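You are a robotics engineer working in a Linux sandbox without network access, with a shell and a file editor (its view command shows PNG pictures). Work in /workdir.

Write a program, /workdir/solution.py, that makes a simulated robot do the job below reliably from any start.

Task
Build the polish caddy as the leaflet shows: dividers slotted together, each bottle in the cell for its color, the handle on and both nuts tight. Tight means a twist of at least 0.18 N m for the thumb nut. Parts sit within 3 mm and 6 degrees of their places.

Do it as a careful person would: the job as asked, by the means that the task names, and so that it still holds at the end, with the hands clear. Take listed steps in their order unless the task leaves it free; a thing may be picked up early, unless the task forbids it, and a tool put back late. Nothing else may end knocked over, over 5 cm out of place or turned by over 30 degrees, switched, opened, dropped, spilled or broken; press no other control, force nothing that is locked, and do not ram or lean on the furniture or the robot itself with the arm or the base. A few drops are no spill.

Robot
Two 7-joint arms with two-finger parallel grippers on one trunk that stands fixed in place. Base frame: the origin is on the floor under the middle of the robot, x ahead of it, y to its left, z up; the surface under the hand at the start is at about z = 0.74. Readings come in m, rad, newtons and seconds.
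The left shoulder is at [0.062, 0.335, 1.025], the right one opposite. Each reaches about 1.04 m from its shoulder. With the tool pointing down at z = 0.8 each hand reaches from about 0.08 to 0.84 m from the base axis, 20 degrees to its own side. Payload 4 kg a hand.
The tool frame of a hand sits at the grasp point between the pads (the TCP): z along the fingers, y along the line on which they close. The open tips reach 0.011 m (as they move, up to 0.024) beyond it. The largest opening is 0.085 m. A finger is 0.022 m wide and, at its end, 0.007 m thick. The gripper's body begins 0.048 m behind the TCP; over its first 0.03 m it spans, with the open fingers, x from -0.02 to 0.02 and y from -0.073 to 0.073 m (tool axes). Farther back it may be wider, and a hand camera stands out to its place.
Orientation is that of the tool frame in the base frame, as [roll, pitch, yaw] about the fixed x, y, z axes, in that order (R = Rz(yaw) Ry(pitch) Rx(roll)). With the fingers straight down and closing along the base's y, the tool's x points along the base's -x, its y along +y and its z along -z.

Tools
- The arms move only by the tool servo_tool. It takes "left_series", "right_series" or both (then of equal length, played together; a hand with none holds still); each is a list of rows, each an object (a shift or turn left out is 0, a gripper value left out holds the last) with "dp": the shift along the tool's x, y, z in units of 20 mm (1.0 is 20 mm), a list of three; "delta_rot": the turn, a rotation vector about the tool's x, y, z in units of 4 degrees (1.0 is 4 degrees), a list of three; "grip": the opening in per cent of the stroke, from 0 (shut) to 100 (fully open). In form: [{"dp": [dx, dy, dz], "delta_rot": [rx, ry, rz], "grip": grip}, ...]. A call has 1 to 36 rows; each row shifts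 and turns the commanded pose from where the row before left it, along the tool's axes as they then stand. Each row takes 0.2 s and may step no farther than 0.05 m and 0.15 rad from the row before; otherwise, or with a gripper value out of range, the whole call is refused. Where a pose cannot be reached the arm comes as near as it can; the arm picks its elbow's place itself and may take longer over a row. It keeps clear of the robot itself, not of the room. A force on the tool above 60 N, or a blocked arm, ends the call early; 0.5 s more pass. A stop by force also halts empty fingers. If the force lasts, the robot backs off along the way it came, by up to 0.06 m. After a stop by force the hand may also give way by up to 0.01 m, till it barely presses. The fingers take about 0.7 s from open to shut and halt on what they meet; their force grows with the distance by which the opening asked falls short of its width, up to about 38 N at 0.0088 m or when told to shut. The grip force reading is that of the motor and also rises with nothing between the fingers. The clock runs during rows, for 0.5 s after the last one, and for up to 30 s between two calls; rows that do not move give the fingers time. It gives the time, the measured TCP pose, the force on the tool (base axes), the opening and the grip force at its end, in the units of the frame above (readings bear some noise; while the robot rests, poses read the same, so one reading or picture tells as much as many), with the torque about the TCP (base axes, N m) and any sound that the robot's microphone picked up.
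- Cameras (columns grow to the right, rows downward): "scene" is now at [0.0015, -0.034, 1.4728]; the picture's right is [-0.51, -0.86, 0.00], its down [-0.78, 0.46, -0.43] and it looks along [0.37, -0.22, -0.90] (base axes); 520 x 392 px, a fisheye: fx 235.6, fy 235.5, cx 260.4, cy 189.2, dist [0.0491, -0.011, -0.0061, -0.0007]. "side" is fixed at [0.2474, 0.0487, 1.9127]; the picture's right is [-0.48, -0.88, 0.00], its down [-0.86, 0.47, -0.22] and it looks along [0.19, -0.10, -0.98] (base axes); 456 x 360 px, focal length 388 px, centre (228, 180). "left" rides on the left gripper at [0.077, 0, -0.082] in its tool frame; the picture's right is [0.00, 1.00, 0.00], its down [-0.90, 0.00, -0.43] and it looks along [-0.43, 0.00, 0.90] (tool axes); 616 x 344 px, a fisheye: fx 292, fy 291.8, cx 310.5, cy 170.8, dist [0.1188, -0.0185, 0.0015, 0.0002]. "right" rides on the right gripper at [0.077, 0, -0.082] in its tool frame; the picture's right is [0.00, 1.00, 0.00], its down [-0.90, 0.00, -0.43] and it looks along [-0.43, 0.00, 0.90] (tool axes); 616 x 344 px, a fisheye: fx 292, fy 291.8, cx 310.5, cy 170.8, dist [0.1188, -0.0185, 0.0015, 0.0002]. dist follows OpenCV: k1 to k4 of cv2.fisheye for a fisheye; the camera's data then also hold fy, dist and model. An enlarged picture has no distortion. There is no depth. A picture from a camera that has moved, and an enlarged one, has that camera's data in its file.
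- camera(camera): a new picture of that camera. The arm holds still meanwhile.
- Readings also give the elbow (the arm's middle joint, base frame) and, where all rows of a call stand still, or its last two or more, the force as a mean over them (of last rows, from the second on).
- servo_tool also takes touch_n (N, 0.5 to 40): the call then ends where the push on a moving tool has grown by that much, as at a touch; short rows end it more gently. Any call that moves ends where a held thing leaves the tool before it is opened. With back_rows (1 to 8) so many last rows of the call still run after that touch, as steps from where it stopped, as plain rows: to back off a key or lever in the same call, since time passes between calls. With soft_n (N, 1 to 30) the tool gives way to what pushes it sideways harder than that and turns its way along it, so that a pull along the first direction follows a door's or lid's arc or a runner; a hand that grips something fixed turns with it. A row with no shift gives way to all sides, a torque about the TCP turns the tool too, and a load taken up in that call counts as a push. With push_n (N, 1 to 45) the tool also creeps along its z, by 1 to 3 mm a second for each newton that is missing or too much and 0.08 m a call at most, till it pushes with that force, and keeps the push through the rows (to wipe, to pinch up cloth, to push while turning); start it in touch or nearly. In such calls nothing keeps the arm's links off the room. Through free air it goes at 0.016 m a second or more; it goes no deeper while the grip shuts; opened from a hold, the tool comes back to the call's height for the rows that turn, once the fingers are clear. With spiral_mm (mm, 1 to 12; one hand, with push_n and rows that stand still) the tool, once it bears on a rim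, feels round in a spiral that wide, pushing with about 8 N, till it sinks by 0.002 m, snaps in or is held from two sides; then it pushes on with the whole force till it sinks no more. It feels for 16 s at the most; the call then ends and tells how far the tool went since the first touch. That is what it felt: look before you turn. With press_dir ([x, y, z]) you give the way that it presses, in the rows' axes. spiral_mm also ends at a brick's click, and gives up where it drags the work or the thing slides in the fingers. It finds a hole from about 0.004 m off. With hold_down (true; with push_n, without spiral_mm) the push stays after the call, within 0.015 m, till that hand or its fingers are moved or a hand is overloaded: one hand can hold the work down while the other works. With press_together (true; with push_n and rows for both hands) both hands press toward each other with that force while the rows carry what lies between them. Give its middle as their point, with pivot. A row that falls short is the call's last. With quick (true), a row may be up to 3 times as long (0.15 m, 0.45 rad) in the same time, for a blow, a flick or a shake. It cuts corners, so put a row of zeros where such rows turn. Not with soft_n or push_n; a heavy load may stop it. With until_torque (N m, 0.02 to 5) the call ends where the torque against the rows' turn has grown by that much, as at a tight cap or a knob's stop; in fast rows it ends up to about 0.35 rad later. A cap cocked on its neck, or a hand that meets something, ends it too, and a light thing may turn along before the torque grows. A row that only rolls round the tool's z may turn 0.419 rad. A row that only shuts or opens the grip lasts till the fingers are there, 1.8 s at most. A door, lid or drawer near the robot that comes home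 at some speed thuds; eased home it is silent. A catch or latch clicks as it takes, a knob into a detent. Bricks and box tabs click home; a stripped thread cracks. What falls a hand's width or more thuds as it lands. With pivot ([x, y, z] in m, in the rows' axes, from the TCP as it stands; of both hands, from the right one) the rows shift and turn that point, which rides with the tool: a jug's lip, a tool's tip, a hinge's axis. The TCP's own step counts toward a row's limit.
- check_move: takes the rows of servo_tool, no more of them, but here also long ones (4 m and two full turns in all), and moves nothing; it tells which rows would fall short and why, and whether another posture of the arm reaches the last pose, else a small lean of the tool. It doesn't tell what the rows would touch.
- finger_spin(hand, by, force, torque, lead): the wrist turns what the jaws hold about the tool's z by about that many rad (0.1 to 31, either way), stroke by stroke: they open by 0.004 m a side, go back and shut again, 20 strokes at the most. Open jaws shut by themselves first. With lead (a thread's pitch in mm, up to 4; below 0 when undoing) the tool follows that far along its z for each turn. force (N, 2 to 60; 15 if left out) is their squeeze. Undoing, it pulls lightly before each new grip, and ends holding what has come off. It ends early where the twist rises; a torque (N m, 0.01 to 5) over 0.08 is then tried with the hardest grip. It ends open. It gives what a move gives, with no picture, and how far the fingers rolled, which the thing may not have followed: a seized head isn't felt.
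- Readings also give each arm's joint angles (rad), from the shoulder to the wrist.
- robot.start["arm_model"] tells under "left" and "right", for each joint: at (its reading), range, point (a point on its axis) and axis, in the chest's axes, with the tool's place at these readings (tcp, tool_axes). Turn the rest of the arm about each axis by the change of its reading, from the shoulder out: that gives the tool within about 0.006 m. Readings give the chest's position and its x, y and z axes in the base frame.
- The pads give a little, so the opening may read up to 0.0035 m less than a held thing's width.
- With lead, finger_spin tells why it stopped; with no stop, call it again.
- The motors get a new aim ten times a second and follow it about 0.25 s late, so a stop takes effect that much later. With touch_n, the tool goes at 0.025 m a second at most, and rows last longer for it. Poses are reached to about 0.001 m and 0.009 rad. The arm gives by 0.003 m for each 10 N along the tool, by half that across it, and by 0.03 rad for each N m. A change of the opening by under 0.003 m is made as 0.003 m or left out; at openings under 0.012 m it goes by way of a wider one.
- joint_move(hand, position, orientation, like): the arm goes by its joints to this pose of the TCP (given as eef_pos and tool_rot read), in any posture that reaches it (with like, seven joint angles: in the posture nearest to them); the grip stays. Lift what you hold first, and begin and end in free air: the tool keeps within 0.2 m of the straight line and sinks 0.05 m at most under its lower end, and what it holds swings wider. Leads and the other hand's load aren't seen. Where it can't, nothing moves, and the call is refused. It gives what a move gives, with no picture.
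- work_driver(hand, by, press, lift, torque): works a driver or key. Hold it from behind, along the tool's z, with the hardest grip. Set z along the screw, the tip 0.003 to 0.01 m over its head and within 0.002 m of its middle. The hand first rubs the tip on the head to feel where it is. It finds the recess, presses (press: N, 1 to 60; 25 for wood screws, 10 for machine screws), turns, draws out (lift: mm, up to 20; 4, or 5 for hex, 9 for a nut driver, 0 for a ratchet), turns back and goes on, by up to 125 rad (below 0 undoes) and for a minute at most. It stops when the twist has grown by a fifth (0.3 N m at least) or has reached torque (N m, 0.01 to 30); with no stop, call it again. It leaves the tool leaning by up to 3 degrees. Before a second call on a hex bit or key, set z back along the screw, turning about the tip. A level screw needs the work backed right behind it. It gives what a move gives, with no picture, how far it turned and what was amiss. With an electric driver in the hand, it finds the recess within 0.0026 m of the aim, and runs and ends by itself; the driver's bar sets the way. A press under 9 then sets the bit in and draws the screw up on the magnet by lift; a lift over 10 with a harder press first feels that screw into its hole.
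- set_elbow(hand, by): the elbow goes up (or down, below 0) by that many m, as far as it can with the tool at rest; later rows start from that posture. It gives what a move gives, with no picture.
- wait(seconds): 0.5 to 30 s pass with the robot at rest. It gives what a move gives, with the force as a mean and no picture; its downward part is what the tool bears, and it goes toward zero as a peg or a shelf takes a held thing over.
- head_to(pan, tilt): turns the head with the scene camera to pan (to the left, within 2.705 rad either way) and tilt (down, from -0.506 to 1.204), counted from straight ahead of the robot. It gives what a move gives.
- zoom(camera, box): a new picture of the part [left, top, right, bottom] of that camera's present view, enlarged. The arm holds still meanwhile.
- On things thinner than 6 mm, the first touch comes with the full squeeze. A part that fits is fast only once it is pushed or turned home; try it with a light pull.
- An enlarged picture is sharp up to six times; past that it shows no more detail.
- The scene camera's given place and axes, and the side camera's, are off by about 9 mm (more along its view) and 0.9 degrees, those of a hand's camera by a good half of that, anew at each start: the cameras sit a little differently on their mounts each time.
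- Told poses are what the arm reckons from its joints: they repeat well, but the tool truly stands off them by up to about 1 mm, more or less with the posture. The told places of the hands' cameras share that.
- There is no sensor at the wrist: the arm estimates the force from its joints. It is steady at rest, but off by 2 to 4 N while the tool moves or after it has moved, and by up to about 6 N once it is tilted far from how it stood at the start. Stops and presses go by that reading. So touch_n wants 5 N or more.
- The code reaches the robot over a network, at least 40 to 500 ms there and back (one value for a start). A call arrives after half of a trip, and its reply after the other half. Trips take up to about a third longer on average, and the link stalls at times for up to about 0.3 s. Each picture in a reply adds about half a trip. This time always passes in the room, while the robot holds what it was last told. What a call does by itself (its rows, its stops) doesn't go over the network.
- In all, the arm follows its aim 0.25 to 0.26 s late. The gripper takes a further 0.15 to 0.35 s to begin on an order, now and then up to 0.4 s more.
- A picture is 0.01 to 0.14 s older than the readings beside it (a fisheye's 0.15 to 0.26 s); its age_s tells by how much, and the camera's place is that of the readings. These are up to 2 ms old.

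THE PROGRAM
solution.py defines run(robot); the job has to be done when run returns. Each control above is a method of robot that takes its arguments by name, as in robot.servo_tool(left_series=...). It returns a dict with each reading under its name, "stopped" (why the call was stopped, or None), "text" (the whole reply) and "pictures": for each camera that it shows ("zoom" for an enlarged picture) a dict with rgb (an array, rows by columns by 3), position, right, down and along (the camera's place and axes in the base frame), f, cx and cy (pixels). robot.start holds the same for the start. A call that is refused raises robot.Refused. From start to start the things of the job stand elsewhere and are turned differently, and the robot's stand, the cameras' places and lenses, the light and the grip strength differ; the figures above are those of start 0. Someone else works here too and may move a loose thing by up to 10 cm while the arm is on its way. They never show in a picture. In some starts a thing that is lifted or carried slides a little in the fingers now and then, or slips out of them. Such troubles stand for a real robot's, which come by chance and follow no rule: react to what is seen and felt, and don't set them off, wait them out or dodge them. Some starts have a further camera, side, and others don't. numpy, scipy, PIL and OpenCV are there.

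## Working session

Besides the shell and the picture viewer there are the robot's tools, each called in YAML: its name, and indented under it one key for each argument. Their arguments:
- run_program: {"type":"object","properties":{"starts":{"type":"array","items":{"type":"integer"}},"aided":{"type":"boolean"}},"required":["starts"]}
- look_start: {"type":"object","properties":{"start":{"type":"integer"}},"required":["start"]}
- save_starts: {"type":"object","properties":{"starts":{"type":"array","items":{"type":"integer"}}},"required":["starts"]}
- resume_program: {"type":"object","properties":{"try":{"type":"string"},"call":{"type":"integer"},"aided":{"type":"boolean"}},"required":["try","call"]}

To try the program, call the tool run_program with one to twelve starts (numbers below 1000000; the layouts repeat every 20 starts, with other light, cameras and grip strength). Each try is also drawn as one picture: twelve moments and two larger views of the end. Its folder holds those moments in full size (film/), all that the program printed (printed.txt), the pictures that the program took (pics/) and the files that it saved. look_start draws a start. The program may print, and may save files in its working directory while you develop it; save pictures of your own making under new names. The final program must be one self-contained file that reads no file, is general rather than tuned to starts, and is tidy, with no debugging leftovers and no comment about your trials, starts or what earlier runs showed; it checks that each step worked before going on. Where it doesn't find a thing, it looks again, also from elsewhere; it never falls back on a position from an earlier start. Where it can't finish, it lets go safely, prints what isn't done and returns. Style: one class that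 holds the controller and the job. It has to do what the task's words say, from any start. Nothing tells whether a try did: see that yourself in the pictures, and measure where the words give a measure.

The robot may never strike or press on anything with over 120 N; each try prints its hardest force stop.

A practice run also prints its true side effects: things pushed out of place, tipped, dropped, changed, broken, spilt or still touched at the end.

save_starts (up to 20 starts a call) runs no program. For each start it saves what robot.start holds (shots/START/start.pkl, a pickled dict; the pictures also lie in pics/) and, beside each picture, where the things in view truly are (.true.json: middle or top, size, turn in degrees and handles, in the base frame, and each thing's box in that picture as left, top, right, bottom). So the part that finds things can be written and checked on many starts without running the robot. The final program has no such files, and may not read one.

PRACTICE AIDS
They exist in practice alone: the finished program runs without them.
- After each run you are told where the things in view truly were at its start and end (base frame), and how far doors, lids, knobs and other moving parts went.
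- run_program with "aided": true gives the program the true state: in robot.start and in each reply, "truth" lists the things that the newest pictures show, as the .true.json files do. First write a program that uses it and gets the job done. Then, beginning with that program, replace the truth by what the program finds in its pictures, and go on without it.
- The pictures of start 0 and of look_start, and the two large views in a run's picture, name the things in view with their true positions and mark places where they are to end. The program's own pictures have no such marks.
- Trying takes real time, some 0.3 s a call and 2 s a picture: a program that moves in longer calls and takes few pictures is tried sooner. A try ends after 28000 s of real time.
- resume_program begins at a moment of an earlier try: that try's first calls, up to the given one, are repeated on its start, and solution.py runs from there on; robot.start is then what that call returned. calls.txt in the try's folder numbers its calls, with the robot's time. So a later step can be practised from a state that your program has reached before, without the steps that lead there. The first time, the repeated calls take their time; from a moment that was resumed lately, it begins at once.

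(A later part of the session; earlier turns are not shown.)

```bash
cd /workdir && cat src/ee_fallen.py src/f_survey.py src/g_plan.py
```

```text
    # ---- Finding a part that has fallen ----

    def news(self, view):
        """For each pixel, how clearly it has changed since the last look over the table."""
        before, slack = np.zeros_like(view.rgb), 1
        for earlier in self.before:
            if earlier.name == view.name:
                uv, slack = np.float32(self.pixels(earlier, view.spots)[0]), max(round(view.f / earlier.f), 1)
                cv2.remap(earlier.rgb, uv, None, cv2.INTER_LINEAR, before, cv2.BORDER_TRANSPARENT)
        known = before.any(2) if before.any() else slice(None)
        now, before = (np.log(cv2.GaussianBlur(np.float32(rgb), (0, 0), slack) + 12) for rgb in (view.rgb, before))
        now -= np.median((now - before)[known])
        return np.clip(np.maximum(now - widen(before, slack), -widen(-before, slack) - now).max(2) / 0.06 - 0.3, 0, 1)

    def clues(self, view, part):
        """For each pixel, how much it speaks for the part being there, and how far off the known things are."""
        stuffs, shape = list(samples(part.pieces, 1)), view.rgb.shape[:2]
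        likeness = np.minimum(np.max([self.likeness(view, stuff) for stuff in stuffs], axis=0) / 0.4, 1)
        uv, solids = np.indices(shape)[::-1].reshape(2, -1).T, self.solids(view, self.others(part) + view.arms)
        index, depth = self.nearest(view, uv, solids)
        ghost = self.nearest(view, uv, self.solids(view, [Record(pieces=part.pieces, pose=part.former)]))[1] < depth
        alike = np.array([solid.part.stuff in stuffs + ["paper"] for solid in solids] + [False])[index]
        ghost, alike = (widen(np.uint8(mask).reshape(shape), int(view.f / 300) + 1) for mask in (ghost, alike))
        news = self.news(view)  # it says nothing where the part was, and little in front of the part's own colours
        vote = likeness * np.where(alike, 0.25 + np.where(ghost, 0.1, 0.45 * news), np.maximum(news, ghost)) - 0.35
        return np.float32(np.dstack([cv2.GaussianBlur(np.float32(vote), (0, 0), 1.5), depth.reshape(shape)]))

    def hunches(self, views, part, low, high):
        """Poses between two corners in which a part would explain the pictures, best first; and their rating."""
        def votes(view, image, spots):
            uv, depth = self.pixels(view, spots)
            vote, limit = np.moveaxis(self.sample(image, uv), 2, 0)
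            return vote * (depth < limit + 4 * MM) * ((uv > 0) & (uv < len(image))).all(2)

        def rate(frames):
            """The votes within the outline, less a toll for reaching into other things or floating above them."""
            spots = points @ frames[:, :3, :3].transpose(0, 2, 1) + frames[:, None, :3, 3]
            sunk = self.sample(heights, (spots[..., 1::-1] - (MAP_Y[0], MAP_X[0])) / MM) + TABLE - spots[..., 2]
            rating = -np.clip(sunk / (3 * MM) - 0.3, 0, 1).mean(1) - np.clip(-sunk.max(1) / 0.04, 0, 1)
            for view, image in clues:
                sight = np.einsum("ni,nij->nj", view.pose[:3, 3] - spots.mean(1), frames[:, :3, :3])
                facing = np.maximum(sight @ normals.T, 0) / np.linalg.norm(sight, axis=1, keepdims=True)
                rating += 4 * (votes(view, image, spots) * facing).mean(1) / len(clues)
            return rating

        clues, (points, normals) = [(view, self.clues(view, part)) for view in views], skin(part.pieces, 160)
        heights = cv2.erode(relief(self.others(part), MAP_X, MAP_Y), np.ones((3, 3)))
        chance, count, middle = np.random.default_rng(0), 400, points.mean(0)
        scatter = chance.uniform(low, high, (500, 500, 3))
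        odds = np.float64(sum(votes(view, image, scatter) for view, image in clues)).clip(0).ravel() ** 4 + 1e-12
        frames = np.array([pose(spot, turn) @ pose(-point) for spot, turn, point in zip(
            chance.choice(scatter.reshape(-1, 3), count, p=odds / odds.sum()),
            Rotation.random(count, chance).as_matrix(), chance.choice(points, count))])
        best, nudges, size = rate(frames), np.tile(np.eye(4), (count, 1, 1)), np.linalg.norm(points - middle, axis=1).max()
        for step in np.geomspace(12 * MM, MM, 150):
            nudges[:, :3, :3] = Rotation.from_rotvec(chance.normal(0, step / size, (count, 3))).as_matrix()
            nudges[:, :3, 3] = middle - nudges[:, :3, :3] @ middle + chance.normal(0, step / 2, (count, 3))
            ratings = rate(frames @ nudges)
            frames, best = np.where((ratings > best)[:, None, None], frames @ nudges, frames), np.maximum(ratings, best)
        return frames[np.argsort(-best)], rate

    def poise(self, views, part, frame, reach):
        """The part, fitted freely to the pictures from this pose on."""
        middle = pose(corners(part.pieces).mean(0))
        body = Record(pieces=moved(part.pieces, np.linalg.inv(middle)), pose=frame @ middle, play=play(15, 20))
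        views = [Record(**{**vars(view), "play": np.minimum(view.play, play(1, 0.1))}) for view in views]
        self.fit(views, [body], self.others(part), np.geomspace(reach, 1.2 * MM, 5), keen=True)
        return Record(pose=body.pose @ np.linalg.inv(middle), match=body.match * min(body.seen / 80, 1))

    def inspect(self, part, guess):
        """The best fit of a part to close pictures round a guessed pose, with its merit."""
        hull = corners(part.pieces)
        middle, size = place(guess, hull.mean(0)), np.ptp(hull, axis=0).max() / 2 + 0.01
        views = [self.look(name, middle, size + 0.03) for name in self.mounts]
        frames, rate = self.hunches(views, part, middle - size, middle + size)
        starts = [guess @ pose(turn=(lean * DEG, 0, 0)) for lean in (0, -10, 10)]
        starts += [frame @ about(hull.mean(0), (flip, 0, 0)) for frame in frames[[0, 3, 10, 30]] for flip in (0, np.pi)]
        bodies = [self.poise(views, part, frame, 7 * MM) for frame in starts]
        for body, rating in zip(bodies, rate(np.array([body.pose for body in bodies]))):
            body.merit = body.match + rating
        return max(bodies, key=lambda body: body.merit)

    def rummage(self, views, part):
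        """Searches for a part that may lie anywhere and anyhow; tells whether it is found."""
        hull, guesses = corners(part.pieces), []
        for frame in self.hunches(views, part, (GRID_X[0], GRID_Y[0], TABLE), (GRID_X[-1], GRID_Y[-1], TABLE + 0.1))[0]:
            if len(guesses) < 2 and all(np.linalg.norm(place(frame - other, hull.mean(0))) > 0.05 for other in guesses):
                guesses.append(frame)
        best = max((self.inspect(part, guess) for guess in guesses + [part.former]), key=lambda body: body.merit)
        if best.match < 0.5 or best.merit < 0.6:
            return False
        level = pose(turn=(0, 0, bearing(best.pose[2, :2]) * (len(part.symmetries) > 2)))  # a round part's y
        part.slack = SNUG
        self.note(part, bedded(best.pose @ level, hull))
        for carrier in (self.base, self.rack, self.strip):
            if relief([carrier], *place(part.pose, hull.mean(0))[:2, None]).any():
                self.attach(part, carrier, np.linalg.inv(carrier.pose) @ part.pose)
        return True

    # ---- Getting to know the table ----

    def visit(self, hand, point, side, tilt, distance):
        """Takes a hand to a vantage, kept above everything."""
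        tool = self.vantage(hand, point, side, tilt, distance)
        room = self.headroom(self.skyline(), place(tool, hand_cloud(STROKE)))
        self.travel(hand, self.within_reach(hand, lifted(tool, max(0.01 - room, 0))))

    def portrait(self, name, thing, margin=0.02):
        return self.look(name, place(thing.pose, corners(self.assembly(thing).pieces)), margin)

    def overview(self):
        """Pictures of the whole table, with both hands out of the way."""
        for hand in HANDS:
            self.rest(hand)
        return ([self.look("scene", (0.54, y, TABLE), 0.36) for y in (0.28, -0.1, -0.48)]
                + [self.look(hand, (0.56, y, TABLE), 0.45) for hand, y in zip(HANDS, (0.05, -0.15))])

    def search(self, views, thing):
        """Finds a thing in these pictures, or else in further ones from over the table."""
        if self.locate(views, thing):
            return
        self.things = {other.name: other for other in self.others(thing)}
        for hand, x, y in (("right", 0.42, -0.5), ("right", 0.68, -0.3), ("right", 0.42, -0.15),
                           ("left", 0.42, 0.2), ("left", 0.68, 0.05)):
            point = np.array([x, y, TABLE])
            self.visit(hand, point, bearing(point - self.shoulders[hand]) + 100 * DEG * np.sign(y), 20 * DEG, 0.42)
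            view = self.look(hand, point, 0.3)
            self.rest(hand)
            if self.locate([view], thing):
                return
        raise RuntimeError(f"the {thing.name} is not to be found")

    def calibrate(self):
        """Finds how the cameras sit on their mounts, from pictures of the base; gives those pictures."""
        views, mounts = [], {name: Record(pose=pose(), play=play(6, 0.6)) for name in HANDS}
        middle = place(self.base.pose, (0, 0, 0.02))
        for hand in HANDS:
            for side, tilt, distance in ((-80, 25, 0.27), (0, 40, 0.34), (80, 25, 0.36)):
                self.visit(hand, middle, bearing(middle - self.shoulders[hand]) + side * DEG, tilt * DEG, distance)
                views.append(self.portrait(hand, self.base, 0.03))
            self.rest(hand)
            views.append(self.portrait(hand, self.base, 0.03))
        scene, in_scene, base = self.portrait("scene", self.base, 0.04), self.assembly(self.base), self.assembly(self.base)
        scene.play = play(9, 0.9)
        self.fit([scene], [in_scene], [], np.geomspace(14 * MM, MM, 7))
        if in_scene.match < 0.5:
            return None
        self.locate(views[1::4] + views[2::4], self.base)
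        base.pose = max((self.base.pose @ turn for turn in spins(2)), key=lambda frame: frame[:3, 0] @ in_scene.pose[:3, 0])
        for view in views:
            view.mount, view.play = mounts[view.name], play(0.5, 0.09)
        self.fit(views, [base], [], np.array([16, 10, 6, 3, 1.5, 0.8]) * MM, mounts.values())
        if min(self.settle([view], self.base, base.pose, 1.5 * MM).match for view in views) < 0.4:
            return None
        self.note(self.base, base.pose)
        scene.pose = base.pose @ np.linalg.inv(in_scene.pose) @ scene.pose
        self.mounts["scene"] = np.linalg.inv(camera_pose(self.lenses["scene"])) @ scene.pose
        for hand in HANDS:
            self.mounts[hand] = self.mounts[hand] @ mounts[hand].pose
        return views + [scene]

    def lettering(self, view, frame):
        """How much fine print a picture shows on the base's front, if the base stands so; None without a clear sight."""
        face = place(frame, np.stack(np.broadcast_arrays(np.arange(-24, 24, 0.5), -47.5, np.arange(3.5, 11, 0.5)[:, None]), 2) * MM)
        uv, depth = self.pixels(view, face)
        sight = view.pose[:3, 3] - face.mean((0, 1))
        if -frame[:3, 1] @ sight / (sight @ sight) * view.f * MM < 0.5 or (uv < 0).any() or (uv > view.rgb.shape[1::-1]).any():
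            return None
        if (self.nearest(view, uv.reshape(-1, 2), self.solids(view, self.others(self.base) + view.arms))[1] < depth.ravel()).mean() > 0.02:
            return None
        level = np.log(self.sample(view.rgb, uv).mean(2) + 12)
        return (level - gaussian_filter1d(level, 5, axis=1))[:, 16:-16].std(0).mean()

    def face_front(self, views):
        """Turns the base's frame so that its FRONT print is at -y."""
        frames = [self.base.pose @ turn for turn in spins(2)]
        for hand, side in ((None, 0), ("left", 130), ("right", -130), ("left", 45), ("right", -45)):
            if hand:
                self.visit(hand, self.base.pose[:3, 3], side * DEG, 45 * DEG, 0.3)
                views = [self.portrait(hand, self.base)]
                self.rest(hand)
            marks = [[mark for view in views if (mark := self.lettering(view, frame)) is not None] for frame in frames]
            votes = [np.median(seen) - 0.06 if seen else 0 for seen in marks]
            if abs(votes[0] - votes[1]) > 0.025:
                self.note(self.base, frames[np.argmax(votes)])
                self.base.postures = spins(30, np.pi, bearing(self.base.pose[:3, 0]) - np.pi / 2)
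                return
        raise RuntimeError("the front of the base cannot be made out")

    def survey(self):
        for hand in HANDS:
            self.rest(hand)
        self.call("head_to", pan=-0.15, tilt=1.0)
        self.call("wait", seconds=0.5)
        self.lenses["scene"] = self.call("camera", camera="scene")["pictures"]["scene"]
        for _ in range(3):
            views = self.overview()[:3]
            for thing in (self.leaflet, self.base):
                self.search(views, thing)
            if portraits := self.calibrate():
                break
        else:
            raise RuntimeError("the cameras do not agree on where the base is")
        views = self.overview()
        loose = sorted((part for part in self.parts if not part.on), key=lambda part: part.name == "white bottle")
        for thing in [self.leaflet, self.strip, self.rack] + loose:
            self.search(views, thing)
        self.face_front(portraits)
        racks = [self.portrait(name, self.rack) for name in ("scene", "left")]
        same, turned = (self.settle(racks, self.rack, self.rack.pose @ turn, 4 * MM) for turn in spins(2))
        self.note(self.rack, (turned if turned.match > same.match + 0.08 else same).pose)
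        self.rack.postures = spins(30, np.pi, bearing(self.rack.pose[:3, 0]) - np.pi / 2)
        first, second = self.parts[-2:]
        if (first.pose - second.pose)[:3, 3] @ self.base.pose[:3, 0] < 0:
            first.pose, second.pose = second.pose, first.pose

    def refresh(self, part):
        """Looks whether anything has been moved; the base and this part have to be found."""
        views = self.overview()
        carried = [grip.part for grip in self.held.values()]
        standing = [thing for thing in self.others(self.leaflet, *carried) if not thing.on]
        missing = [thing for thing in standing if not self.confirm(views, thing, 5 * MM, 0.45)]
        for thing in missing + [part] * (part.name not in self.things):
            if thing is (part.on or part) or thing is self.base:
                self.search(views, thing)
            else:
                self.locate(views, thing)
        self.before = views
        for other in self.parts:
            other.former = other.pose

    # ---- Choosing hands and grasps ----

    def effort(self, hand, tool, maps, width):
        """How awkward a tool pose is; infinite where the hand cannot get."""
        if -tool[2, 2] < np.cos(56 * DEG) or (twist := abs(self.twist(hand, tool))) > 165 * DEG:
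            return np.inf
        if not (self.reaches(hand, tool) and self.reaches(hand, lifted(tool, 0.1))):
            return np.inf
        points = place(tool, hand_cloud(round(width, 3)))
        room = max((margin for margin, heights in zip(MARGINS, maps) if self.headroom(heights, points) > 0), default=0)
        lean, stretch = np.arccos(min(-tool[2, 2], 1)), np.linalg.norm(self.outward(hand, tool)) / (UPPER_ARM + FOREARM)
        balks = sum((np.abs(between(tool, other)) < play(90, 12)).all() for other in self.balked)
        return (lean / 0.4) ** 2 + (twist / 2.2) ** 4 + 3 * stretch ** 20 + 16 / room + 8 * balks if room else np.inf

    def options(self, part, frame, maps, grasps, slack, sweep=(pose(),)):
        """For each hand and grasp that can be at a part in this pose, the least effort and the symmetry that gives it."""
        found = {}
        for hand, (k, way) in product(HANDS, enumerate(grasps)):
            efforts = [max(self.effort(hand, frame @ turn @ swept @ way.pose, maps, way.width + slack) for swept in sweep)
                       for turn in part.symmetries]
            if min(efforts) < np.inf:
                found[hand, k] = Record(hand=hand, grasp=way, effort=min(efforts), turn=part.symmetries[np.argmin(efforts)])
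        return found

    @staticmethod
    def pair(takes, puts):
        """The hand and grasp that suit both ends of a carry best."""
        plans = [Record(hand=take.hand, grasp=take.grasp, turn=take.turn, put=puts[key], effort=take.effort + puts[key].effort)
                 for key, take in takes.items() if key in puts]
        return min(plans, key=lambda plan: plan.effort, default=Record(effort=np.inf))

    @staticmethod
    def offer(puts, key, **put):
        if key not in puts or put["effort"] < puts[key].effort:
            puts[key] = Record(**put)

    def free_spots(self, part):
        """Places on the bare table with room for a part, nearest to it first."""
        room = cv2.distanceTransform(np.uint8(relief(self.others(part), GRID_X, GRID_Y) == 0), cv2.DIST_L2, 5) * CELL
        spots = {(GRID_X[i], GRID_Y[j], TABLE): room[i, j] for i in range(50, 140, 10) for j in range(85, 300, 10)}
        needed = min(np.ptp(corners(part.pieces), axis=0).max() / 2 + 0.06, 0.8 * max(spots.values()))
        return sorted((spot for spot in spots if spots[spot] >= needed), key=lambda spot: np.linalg.norm(spot - part.pose[:3, 3]))

    def add_stops(self, part, maps, puts):
        """Adds the ways on that lead over up to three stops on the table, and as a last resort any stop at all."""
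        spots, points = self.free_spots(part), place(part.pose, corners(part.pieces))
        postures = part.stops or [pose(-np.r_[points.mean(0)[:2], points[:, 2].min() - 0.01]) @ part.pose]
        frames = [pose(spot) @ posture for spot in spots[::len(spots) // 10 + 1] for posture in postures]
        stops = [(frame, self.options(part, frame, maps, part.grasps + part.spares, SNUG)) for frame in frames]
        for frame, options in stops * 3:
            onward = min(self.pair(options, puts).effort + 10, 200)
            for key, option in options.items():
                self.offer(puts, key, effort=option.effort + onward, stop=frame @ option.turn, partner=None)

    def add_handovers(self, part, maps, takes, puts):
        """Adds the ways on in which the other hand takes the part over, the two hands pointing down in a V."""
        for (key, take), put, turn in product(takes.items(), list(puts.values()), part.symmetries):
            tools = {take.hand: take.grasp.pose, put.hand: turn @ put.grasp.pose}
            if len(tools) < 2 or not -0.35 < tools["left"][:3, 2] @ tools["right"][:3, 2] < 0.5:
                continue
            widths = {way.hand: round(way.grasp.width + SNUG, 3) for way in (take, put)}
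            points = place(np.linalg.inv(tools["left"]) @ tools["right"], hand_cloud(widths["right"]))
            if any(((np.c_[points, np.ones(len(points))] @ solid.planes.T).max(1) < 4 * MM).any()
                   for solid in gripper_pieces(widths["left"])):
                continue
            left, right = (tools[hand][:3, 2] for hand in HANDS)
            upright = Rotation.align_vectors([(0, 1, 0), (0, 0, -1)], [right - left, right + left])[0].as_matrix()
            for spin in spins(3, 90 * DEG, -30 * DEG):
                frame = pose(MEETING) @ spin @ pose(turn=upright) @ pose(-(tools["left"] + tools["right"])[:3, 3] / 2)
                effort = sum(self.effort(hand, frame @ tools[hand], maps, widths[hand]) for hand in HANDS)
                self.offer(puts, key, effort=effort + put.effort + 20, stop=frame,
                           partner=Record(hand=put.hand, grasp=put.grasp, turn=turn))

    def plan(self, part, aside):
        """How to carry a part on: to its place or, where no one grasp will do, to the other hand or to a stop."""
        maps, grasps = self.terrain(part, MARGINS), part.grasps + part.spares
        takes = {(hand, k): Record(hand=hand, grasp=way, effort=0, turn=pose())
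                 for hand, grip in self.held.items() for k, way in enumerate(grasps) if way is grip.grasp}
        takes = takes or self.options(part, part.pose, maps, grasps, part.slack)
        puts = self.options(part, self.base.pose @ part.goal, maps, part.grasps, SNUG, part.sweep)
        puts = {key: Record(**vars(put), stop=None) for key, put in puts.items() if not aside}
        if self.pair(takes, puts).effort > 30 and not part.threaded:
            if not part.stops:
                self.add_handovers(part, maps, takes, puts)
            self.add_stops(part, maps, puts)
        return self.pair(takes, puts)
```

```bash
cd /workdir && cat src/h_job.py src/z_run.py dev.py
```

```text
    # ---- Carrying parts ----

    def feels(self, hand, way):
        """Tells whether the fingers stand as far apart as they should in this grasp."""
        return abs(self.state[hand + "_width"] - way.width) < min(0.5 * way.width, 3.5 * MM)

    def backed(self, tool, distance):
        """A tool pose drawn back from a part: up along the pads, or straight back while the other hand holds the part."""
        way = -tool[:3, 2] if self.held else (0, 0, 1) - tool[2, 1] * tool[:3, 1]
        return pose(distance * way / np.linalg.norm(way)) @ tool

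    def withdraw(self, hand):
        """Opens the fingers a little and draws them clear."""
        self.held.pop(hand, None)
        self.grip(hand, self.state[hand + "_width"] + SNUG + MM)
        self.move(hand, self.within_reach(hand, self.backed(self.tool(hand), 0.06)), 0.012)

    def lower(self, hand, goal):
        """Goes down to a pose until something is felt; gives the height that is left."""
        for _ in range(3):
            before, load = self.tool(hand)[2, 3], hand in self.held
            if (self.move(hand, goal, 0.005, touch_n=7) or before - self.tool(hand)[2, 3] < 1.5 * MM
                    or load != (hand in self.held)):
                break
        return self.tool(hand)[2, 3] - goal[2, 3]

    def watch(self, hand, part, *frames):
        """Pictures of a part, where it is and in these poses, from all three cameras; this hand's sets the frame."""
        points = np.vstack([place(frame, corners(part.pieces)) for frame in (part.pose, *frames)])
        views = [self.look(name, points, 0.045 if name == hand else 0.07) for name in sorted(self.mounts, key=hand.__eq__)]
        views[-1].play, views[-1].weight = play(0.05, 0.01), 6
        return views

    def sees(self, hand, part, reach):
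        """Looks at a part from the hand that comes for it and notes its pose anew; tells whether it is there."""
        for holder, grip in list(self.held.items()):
            body = self.poise(self.watch(hand, part), part, part.pose, reach)
            if body.match > 0.4:
                part.pose, grip.hold = body.pose, np.linalg.inv(self.tool(holder)) @ body.pose
            return body.match > 0.4
        carrier = part.on or part
        view = self.portrait(hand, carrier, 0.03)
        view.play = play(0.5, 0.05)
        return self.confirm([view], carrier, reach, 0.35) or self.confirm(self.watch(hand, part), carrier, reach, 0.35)

    def approach(self, part, plan):
        """Brings the open fingers round a part, looking at it on the way down; tells whether they got there."""
        def tool(distance):
            return self.backed(part.pose @ plan.turn @ plan.grasp.pose, distance)

        hand, planned = plan.hand, part.pose
        self.grip(hand, plan.grasp.width + part.slack)
        if not self.travel(hand, tool(0.08)):
            return False
        for distance, reach in ((0.04, 10 * MM), (0, 4 * MM)):
            if part.name not in self.things or not self.sees(hand, part, reach) or np.abs(part.pose - planned)[:3, 3].max() > 0.012:
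                self.balked.append(tool(0))
                return False
            if self.lower(hand, tool(distance)) > 2 * MM:
                self.move(hand, self.backed(self.tool(hand), 0.05))
                self.balked.append(tool(0))
                self.doubt(part)
                return False
        return True

    def doubt(self, part):
        """Has a part that lies loose searched for anew."""
        if not (self.held or part.threaded):
            self.forget(part)

    def pick(self, part, plan):
        """Takes a part, from where it lies or from the other hand, and lifts it; tells whether the hand has it."""
        hand = plan.hand
        if not self.approach(part, plan):
            return False
        self.grip(hand, 0)
        if not self.feels(hand, plan.grasp):
            self.balked.append(self.tool(hand))
            self.doubt(part)
            self.withdraw(hand)
            return False
        holders, part.on = list(self.held), None
        self.held[hand] = Record(part=part, grasp=plan.grasp, hold=np.linalg.inv(plan.grasp.pose), rounds=0)
        self.note(part, self.tool(hand) @ self.held[hand].hold)
        for holder in holders:
            self.withdraw(holder)
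            self.rest(holder)
        self.move(hand, lifted(self.tool(hand), 0.03), 0.006)
        return hand in self.held

    def pass_on(self, part, plan):
        """Takes the held part to its stop: on the table, where it is let go, or in the air for the other hand."""
        hand, partner = plan.hand, plan.put.partner
        tool = plan.put.stop @ np.linalg.inv(self.held[hand].hold)
        if not (self.travel(hand, lifted(tool, 0.03)) and self.held):
            return
        if partner:
            part.slack = SNUG
            self.pick(part, partner)
            self.rest(partner.hand)
        else:
            self.lower(hand, lifted(tool, -0.012))
            self.withdraw(hand)
            self.forget(part)

    # ---- Putting parts in their places ----

    def gauge(self, hand, part, reach):
        """Fits a part and the base to new pictures; gives the base's pose as this hand sees it."""
        views = self.watch(hand, part, self.base.pose @ part.goal)
        base = Record(pieces=self.base.pieces, pose=self.base.pose, play=play((5, 5, 1), (0.2, 0.2, 2)))
        pivot, give = (self.tool(hand) @ pose((0, 0, 0.013)), part.give) if hand in self.held else (part.pose, play((2, 2, 4), 2))
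        offset = np.linalg.inv(pivot) @ part.pose
        body = Record(pieces=moved(part.pieces, offset), pose=pivot, play=give)
        self.fit(views, [base, body], [thing for thing in self.others(part) if thing is not self.base],
                 np.geomspace(reach, 0.8 * MM, 5))
        if base.match < 0.4 or body.match < 0.3 or body.seen < 15:
            return None
        self.note(self.base, flat(base.pose))
        part.pose = body.pose @ offset
        if hand in self.held:
            self.held[hand].hold = np.linalg.inv(self.tool(hand)) @ part.pose
        return base.pose

    def insert(self, hand, part, goal, aim):
        """Lines the held part up over its goal on the base and lets it down; tells whether it went in."""
        def tool(height):
            return lifted(base @ goal, height) @ np.linalg.inv(grip.hold) @ pose(aim)

        def ease(height, slack):
            """Down in short steps, each of which takes out what the last one missed."""
            for step in (5 * MM,) + (2.5 * MM, 0) * 4:
                if self.lower(hand, tool(height + step)) > 1.5 * MM or hand not in self.held:
                    return False
                if np.abs(between(tool(height), self.tool(hand))[:2]).max() < slack and not step:
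                    break
            return True

        grip = self.held[hand]
        for height, reach, slack in ((0.009, 12 * MM, np.inf), (0.0015, 3 * MM, 0.5 * part.clearance)):
            if (base := self.gauge(hand, part, reach)) is None or hand not in self.held or not ease(part.depth + height, slack):
                return False
        if part.kind == "divider":  # one that catches with an end turns in the fingers, which is not felt
            self.lower(hand, tool(part.depth - 4 * MM))
            if (base := self.gauge(hand, part, 6 * MM)) is None or hand not in self.held:
                return False
            miss = between(base @ goal, part.pose)
            if np.abs(miss[3:]).max() > 1.2 * DEG or miss[2] > part.depth - 2 * MM:
                return False
        height = part.landing - 5 * MM + self.lower(hand, tool(part.landing - 5 * MM))
        if part.kind == "nut" and height > part.depth - 2 * MM:  # the stud's tip tells how high it is in the fingers
            grip.hold = np.linalg.inv(self.tool(hand)) @ lifted(part.pose, part.depth - height)
        return hand in self.held and height < part.landing + 4 * MM

    def seat(self, part, plan):
        """Takes the held part to its place on the base; tells whether it got there."""
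        hand, goal = plan.hand, part.goal @ plan.put.turn
        self.held[hand].rounds += 1
        for aim in AIMS:
            hover = lifted(self.base.pose @ goal, part.depth + 0.04) @ np.linalg.inv(self.held[hand].hold)
            if np.linalg.norm((hover - self.tool(hand))[:2, 3]) > 0.02:
                there = self.travel(hand, hover)
            else:
                there = self.move(hand, lifted(self.tool(hand), hover[2, 3] - self.tool(hand)[2, 3]), 0.01)
            if there and hand in self.held and self.insert(hand, part, goal, np.r_[aim, 0] * part.clearance):
                del self.held[hand]
                self.attach(part, self.base, lifted(part.goal, part.landing))
                part.threaded, part.slack = part.kind == "nut", SNUG
            if not (there and hand in self.held):
                break
        return part.on is self.base

    def sits(self, hand, part):
        """Looks whether a part is in its place, and notes where it is."""
        base = self.gauge(hand, part, 5 * MM)
        if base is None:
            self.doubt(part)
            return False
        offset = np.linalg.inv(base) @ part.pose
        self.attach(part, self.base, part.offset if part.threaded else offset)
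        miss = between(part.goal, offset)
        return np.hypot(*miss[:2]) < 3.5 * MM and miss[2] < 3 * MM and offset[2, 2] > np.cos(3 * DEG)

    # ---- Tightening a nut ----

    def screw(self, part, plan):
        """Runs the nut between the fingers down its stud stroke by stroke; tells whether it ends tight.

        When the nut stops, the pads ride up on its knurl, which shows in their opening. The twist
        is then read against the arm's reading with the fingers open.
        """
        def nut(turn=0.0):
            return self.base.pose @ part.offset @ plan.put.turn @ pose(turn=(0, 0, turn))

        def arc(start, end):
            turns = np.linspace(start, end, int(abs(end - start) / 0.135) + 2)
            return [lifted(nut(turn) @ hold, lead * (turn - first)) for turn in turns]

        def stroke(ends):
            """Gives the angle at which it ended, and the twist if the pads rode up."""
            widths, torques = [self.grip(hand, 0)], []
            for start, end in zip([first, *ends], ends):
                origin, *path = arc(start, end)
                if not (self.feels(hand, plan.grasp) and self.follow(hand, path, origin=origin)):
                    return None, None
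                widths.append(self.state[hand + "_width"])
                torques.append(self.state[hand + "_ft_torque"][2])
                if stuck := len(ends) > 1 and widths[-1] - min(widths) > 0.45 * MM:
                    break
            self.grip(hand, loose)
            return end, max(torques) - self.state[hand + "_ft_torque"][2] if stuck else None

        def room(way):
            turns = way * np.arange(0, 61, 5) * DEG
            free = takewhile(lambda turn: self.effort(hand, nut(turn) @ plan.grasp.pose, maps, loose) < np.inf, turns)
            return way * max([20 * DEG, *np.abs(list(free))])

        hand, maps = plan.hand, self.terrain(part, MARGINS[1:2])
        lead, loose, twists = THREAD / (2 * np.pi), plan.grasp.width + SNUG, []
        hold, first, last = np.linalg.inv(nut()) @ self.tool(hand), room(1), room(-1)
        for count in range(int((part.landing + 3 * MM) / lead / min(first - last, 60 * DEG))):
            height = (part.offset - part.goal)[2, 3]
            near = height < 1.6 * MM
            if not self.follow(hand, arc(wrap(attitude(self.tool(hand))[0] - attitude(nut() @ hold)[0]), first)[1:]):
                return False
            end, twist = stroke(np.arange(first, max(last, first - 60 * DEG), -5 * DEG) - 5 * DEG if near else [last])
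            if end is None:
                return False
            hold = plan.grasp.pose
            self.attach(part, self.base, lifted(part.goal, max(height - lead * (first - end), 0)))
            if (near or count % 5 == 0) and not self.confirm(self.watch(hand, part), self.base, 12 * MM, 0.35):
                return False
            twists += [] if twist is None else [twist]
            if len(twists) >= 2 and max(twists) > TIGHT:
                return True
        return False

    # ---- The job ----

    def advance(self, part, plan):
        """Takes a part one leg further; tells whether it is then in its place, with the fingers still round it."""
        if plan.effort == np.inf:
            self.doubt(part)
        elif part.threaded:  # lifting it would lift the base
            plan.turn = plan.put.turn
            return self.approach(part, plan)
        elif plan.hand in self.held or self.pick(part, plan):
            if plan.put.stop is None:
                return self.seat(part, plan)
            self.pass_on(part, plan)
        return False

    def install(self, part):
        self.balked = []
        for _ in range(12):
            self.refresh(part)
            plan = self.plan(part, aside=any(grip.rounds >= 2 for grip in self.held.values()))
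            if self.advance(part, plan):
                fast = part.threaded and self.screw(part, plan) or part.kind != "nut"
                self.withdraw(plan.hand)
                part.done = self.sits(plan.hand, part) and fast
            if part.done:
                return
        raise RuntimeError(f"the {part.name} does not go into its place")

    def clear_away(self):
        """Puts down what is still held and takes the hands away."""
        for part in self.parts * 3:
            if any(grip.part is part for grip in self.held.values()):
                self.advance(part, self.plan(part, aside=True))
        for hand in HANDS:
            self.rest(hand)

    def build(self):
        try:
            try:
                self.survey()
                for part in self.parts:
                    self.install(part)
            finally:
                self.clear_away()
        except (RuntimeError, self.robot.Refused) as trouble:
            print(f"Stopped: {trouble}.")
        left = [part.name for part in self.parts if not part.done]
        print(f"Not done: {', '.join(left)}." if left else "The caddy is built.")


def run(robot):
    CaddyBuilder(robot).build()

import pickle, time, traceback
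LOG=open('log.txt','a'); np.set_printoptions(precision=2,suppress=True,linewidth=220)
def log(*a): print(*a,file=LOG,flush=True)
def mm(v): v=np.array(v,float); return np.r_[v[:3]/MM,v[3:]/DEG].round(2)
def tilt(f): return np.degrees(np.arccos(np.clip(f[2,2],-1,1)))
def where(f): return f'({f[0,3]*1e3:.1f},{f[1,3]*1e3:.1f},{(f[2,3]-TABLE)*1e3:.1f},{bearing(f[:3,0])/DEG:.1f})'
class Dev(CaddyBuilder):
    known=[]; surveyed=False; n=0; calls=0; last=None; pics=0
    def call(self,control,**a):
        held=dict(self.held); r=super().call(control,**a); self.calls+=1
        for h,g in held.items():
            if h not in self.held: log(f'  #{self.calls} LOST',g.part.name,where(g.part.pose))
        h='left' if 'left_series' in a else 'right'
        if r.get('stopped') or r.get('sound') or 'until_torque' in a:
            log(f'     #{self.calls} t{r["time_s"]:.0f} {h} z{(r[h+"_eef_pos"][2]-TABLE)*1e3:.1f} hd{attitude(self.tool(h))[0]/DEG:.0f} w{r[h+"_width"]*1e3:.1f} F{r[h+"_ft_force"]} T{r[h+"_ft_torque"]}',str(r.get('stopped'))[:150],r.get('sound') or '')
        for t in r.get('truth') or []:
            x=np.array(t['centre'])
            if not any(n==t['name'] and np.abs(x-y).max()<0.004 for n,y in self.known) and not any(np.linalg.norm(self.tool(h)[:3,3]-x)<0.11 for h in self.held):
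                self.known.append((t['name'],x))
                if self.surveyed: log('   TRUTH',self.calls,t['name'],t['centre'],t['yaw'],t['tilt'])
        if control=='joint_move': log('   joint_move',a['hand'])
        return r
    def shot(self,tag,views,things,raw=False):
        ims=[]
        for v in views:
            im=np.ascontiguousarray(v.rgb[:,:,::-1]).copy()
            for t in things:
                for p in t.pieces:
                    uv,d=self.pixels(v,place(t.pose,p.points))
                    if d.min()>0.01 and np.abs(uv).max()<5e3: cv2.polylines(im,[np.round(cv2.convexHull(uv.astype(np.float32))*16).astype(np.int32)],True,(0,255,0),1,cv2.LINE_AA,4)
            ims.append(cv2.resize(im,(520,520),interpolation=cv2.INTER_AREA))
        self.n+=1; cv2.imwrite(f'{self.n:03d}_{tag}.jpg',np.hstack(ims)); return self.n
    def fit(self,views,things,scenery,reaches,mounts=(),keen=False):
        before=[Record(**{k:x for k,x in vars(v).items() if k not in('tints','likenesses','ground','spots')}) for v in views],[Record(**vars(t)) for t in things],[Record(pieces=t.pieces,pose=t.pose,name=t.name) for t in scenery],reaches
        r=super().fit(views,things,scenery,reaches,mounts,keen); self.last=views,things,before; return r
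    def dump(self,n): pickle.dump(self.last[2],open(f'{n:03d}.pkl','wb'))
    def gauge(self,hand,part,reach):
        p0=part.pose; r=super().gauge(hand,part,reach); views,(base,body),before=self.last
        n=self.shot('gauge_'+part.name.replace(' ','_'),views,[base,body]); self.dump(n)
        g=min((base.pose@part.goal@s for s in part.symmetries),key=lambda f:-f[:3,0]@part.pose[:3,0])
        log(f'  [{n}] #{self.calls} gauge {"ok" if r is not None else "FAIL"} base {base.match:.2f}/{base.seen:.0f} {mm(between(before[1][0].pose,base.pose))[[0,1,2,5]]} body {body.match:.2f}/{body.seen:.0f} {mm(between(before[1][1].pose,body.pose))} rel {mm(between(g,part.pose))}')
        return r
    def confirm(self,views,thing,reach,least):
        p0=thing.pose; r=super().confirm(views,thing,reach,least); t=self.last[1][0]
        if len(views)<4 or not r:
            n=self.shot('confirm_'+thing.name.replace(' ','_'),self.last[0],[t]); self.dump(n)
            log(f'  [{n}] #{self.calls} confirm {thing.name} {r} {t.match:.2f}/{t.seen:.0f} moved {mm(between(p0,thing.pose))[[0,1,5]]}')
        return r
    def scan(self,views,thing):
        r=super().scan(views,thing); log('  locate',thing.name,r,where(thing.pose)+f' tilt {tilt(thing.pose):.0f}' if r else ''); return r
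    def calibrate(self):
        m=dict(self.mounts); r=super().calibrate(); log('calibrate',r is not None,where(self.base.pose),*[mm(between(m[k],self.mounts[k])) for k in m]); return r
    def lettering(self,view,frame):
        r=super().lettering(view,frame)
        if r is not None: log(f'  lettering {view.name} {bearing(frame[:3,0])/DEG:.0f} {r:.3f}')
        return r
    def survey(self):
        super().survey(); self.surveyed=True; self.save(); log('SURVEY',self.state['time_s'],where(self.base.pose),where(self.rack.pose))
    def overview(self):
        self.views=super().overview(); return self.views
    def refresh(self,wanted):
        super().refresh(wanted); self.shot('over',self.views,list(self.things.values()))
    def plan(self,part,aside):
        t=time.time(); p=super().plan(part,aside)
        if aside: log('  ASIDE')
        if p.effort==np.inf: log(f'PLAN #{self.calls} t{self.state["time_s"]:.0f} {part.name} at {where(part.pose)} NONE'); self.save(); return p
        k=[w is p.grasp for w in part.grasps+part.spares].index(True)
        log(f'PLAN #{self.calls} t{self.state["time_s"]:.0f} {part.name} at {where(part.pose)} {p.hand} g{k}/{len(part.grasps)} w{p.grasp.width*1e3:.0f} lean {tilt(-part.pose@p.turn@p.grasp.pose):.0f} effort {p.effort:.1f}','' if p.put.stop is None else ('handover ' if p.put.partner else 'stop ')+where(p.put.stop)+f' tilt {tilt(p.put.stop):.0f} {time.time()-t:.0f}s')
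        if p.put.stop is not None: self.save()
        return p
    def inspect(self,part,guess):
        b=super().inspect(part,guess); n=self.shot('inspect_'+part.name.replace(' ','_'),self.last[0],[Record(pieces=part.pieces,pose=b.pose)])
        log(f'  [{n}] #{self.calls} inspect {where(guess)} -> {where(b.pose)} tilt {tilt(b.pose):.0f} match {b.match:.2f} merit {b.merit:.2f}'); return b
    def rummage(self,views,part):
        t=time.time(); r=super().rummage(views,part); log('  rummage',part.name,r,where(part.pose),f'tilt {tilt(part.pose):.0f} on',part.on and part.on.name,f'{time.time()-t:.0f}s'); return r
    def sees(self,hand,part,reach):
        p0=part.pose; r=super().sees(hand,part,reach)
        if self.held:
            n=self.shot('sees_'+part.name.replace(' ','_'),self.last[0],self.last[1]); log(f'  [{n}] #{self.calls} sees {r} {self.last[1][0].match:.2f}/{self.last[1][0].seen:.0f}',mm(between(p0,part.pose)))
        return r
    def doubt(self,part): log(f'  #{self.calls} DOUBT'); super().doubt(part)
    def pick(self,part,plan):
        r=super().pick(part,plan); log(f'  #{self.calls} pick',r,self.state[plan.hand+'_width']); return r
    def travel(self,hand,goal):
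        r=super().travel(hand,goal); e=mm(between(goal,self.tool(hand)))
        if not r or np.abs(e[:3]).max()>3 or np.abs(e[3:]).max()>1.5: log('  TRAVEL',hand,r,e,np.degrees(self.state[hand+'_joint angles']).round())
        return r
    def lower(self,hand,goal):
        r=super().lower(hand,goal)
        if hand in self.held and VERBOSE: log('      lower',mm(between(goal,self.tool(hand))))
        return r
    def insert(self,hand,part,goal,aim):
        r=super().insert(hand,part,goal,aim); log(f'  #{self.calls} insert',r,f'height {(part.pose-self.base.pose@goal)[2,3]*1e3:.1f}'); return r
    def sits(self,hand,part):
        r=super().sits(hand,part); log('  sits',r); return r
    trace=None
    def screw(self,part,plan):
        self.trace=[]; self.nut=part; r=super().screw(part,plan); self.trace=None; log('  screw',r); return r
    def follow(self,hand,*a,**k):
        r=super().follow(hand,*a,**k)
        if self.trace is not None: self.trace.append((self.state[hand+'_width'],self.state[hand+'_ft_torque'][2],self.state[hand+'_gripper_force']))
        return r
    def grip(self,hand,width):
        r=super().grip(hand,width)
        if self.trace is not None:
            if width==0: self.trace=[(r,0,0)]
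            elif len(self.trace)>2:
                T=np.array(self.trace); log(f'   stroke counted {(self.nut.offset-self.nut.goal)[2,3]*1e3:.2f} grip {T[-1,2]:.0f} w',''.join(str(int(round((w-T[:,0].min())/0.0003))) for w in T[:,0]),f'twist {T[1:,1].max()-self.state[hand+"_ft_torque"][2]:.2f}')
        return r
    def save(self):
        keep={k:v for k,v in vars(self).items() if k in('base','rack','strip','leaflet','parts','things','mounts','shoulders','senses','calls','held','balked')}
        keep['lenses']={k:{**v,'rgb':np.zeros((v['rgb'].shape[0],v['rgb'].shape[1],0),np.uint8)} for k,v in self.lenses.items()}
        pickle.dump(keep,open(f'state_{self.calls}.pkl','wb'))
    def rest(self,hand):
        q=np.degrees(self.state[hand+'_joint angles']).round(); n=self.calls; super().rest(hand)
        if self.calls>n and abs(q[2])>25: log('   rest',hand,q,np.degrees(self.state[hand+'_joint angles']).round())
VERBOSE=True
def run(robot):
    c=Dev(robot); t0=time.time()
    try: c.build()
    except Exception: log(traceback.format_exc()); print(traceback.format_exc()[-400:])
    log('END',c.state['time_s'],c.calls,time.time()-t0,[p.name for p in c.parts if not p.done])
```

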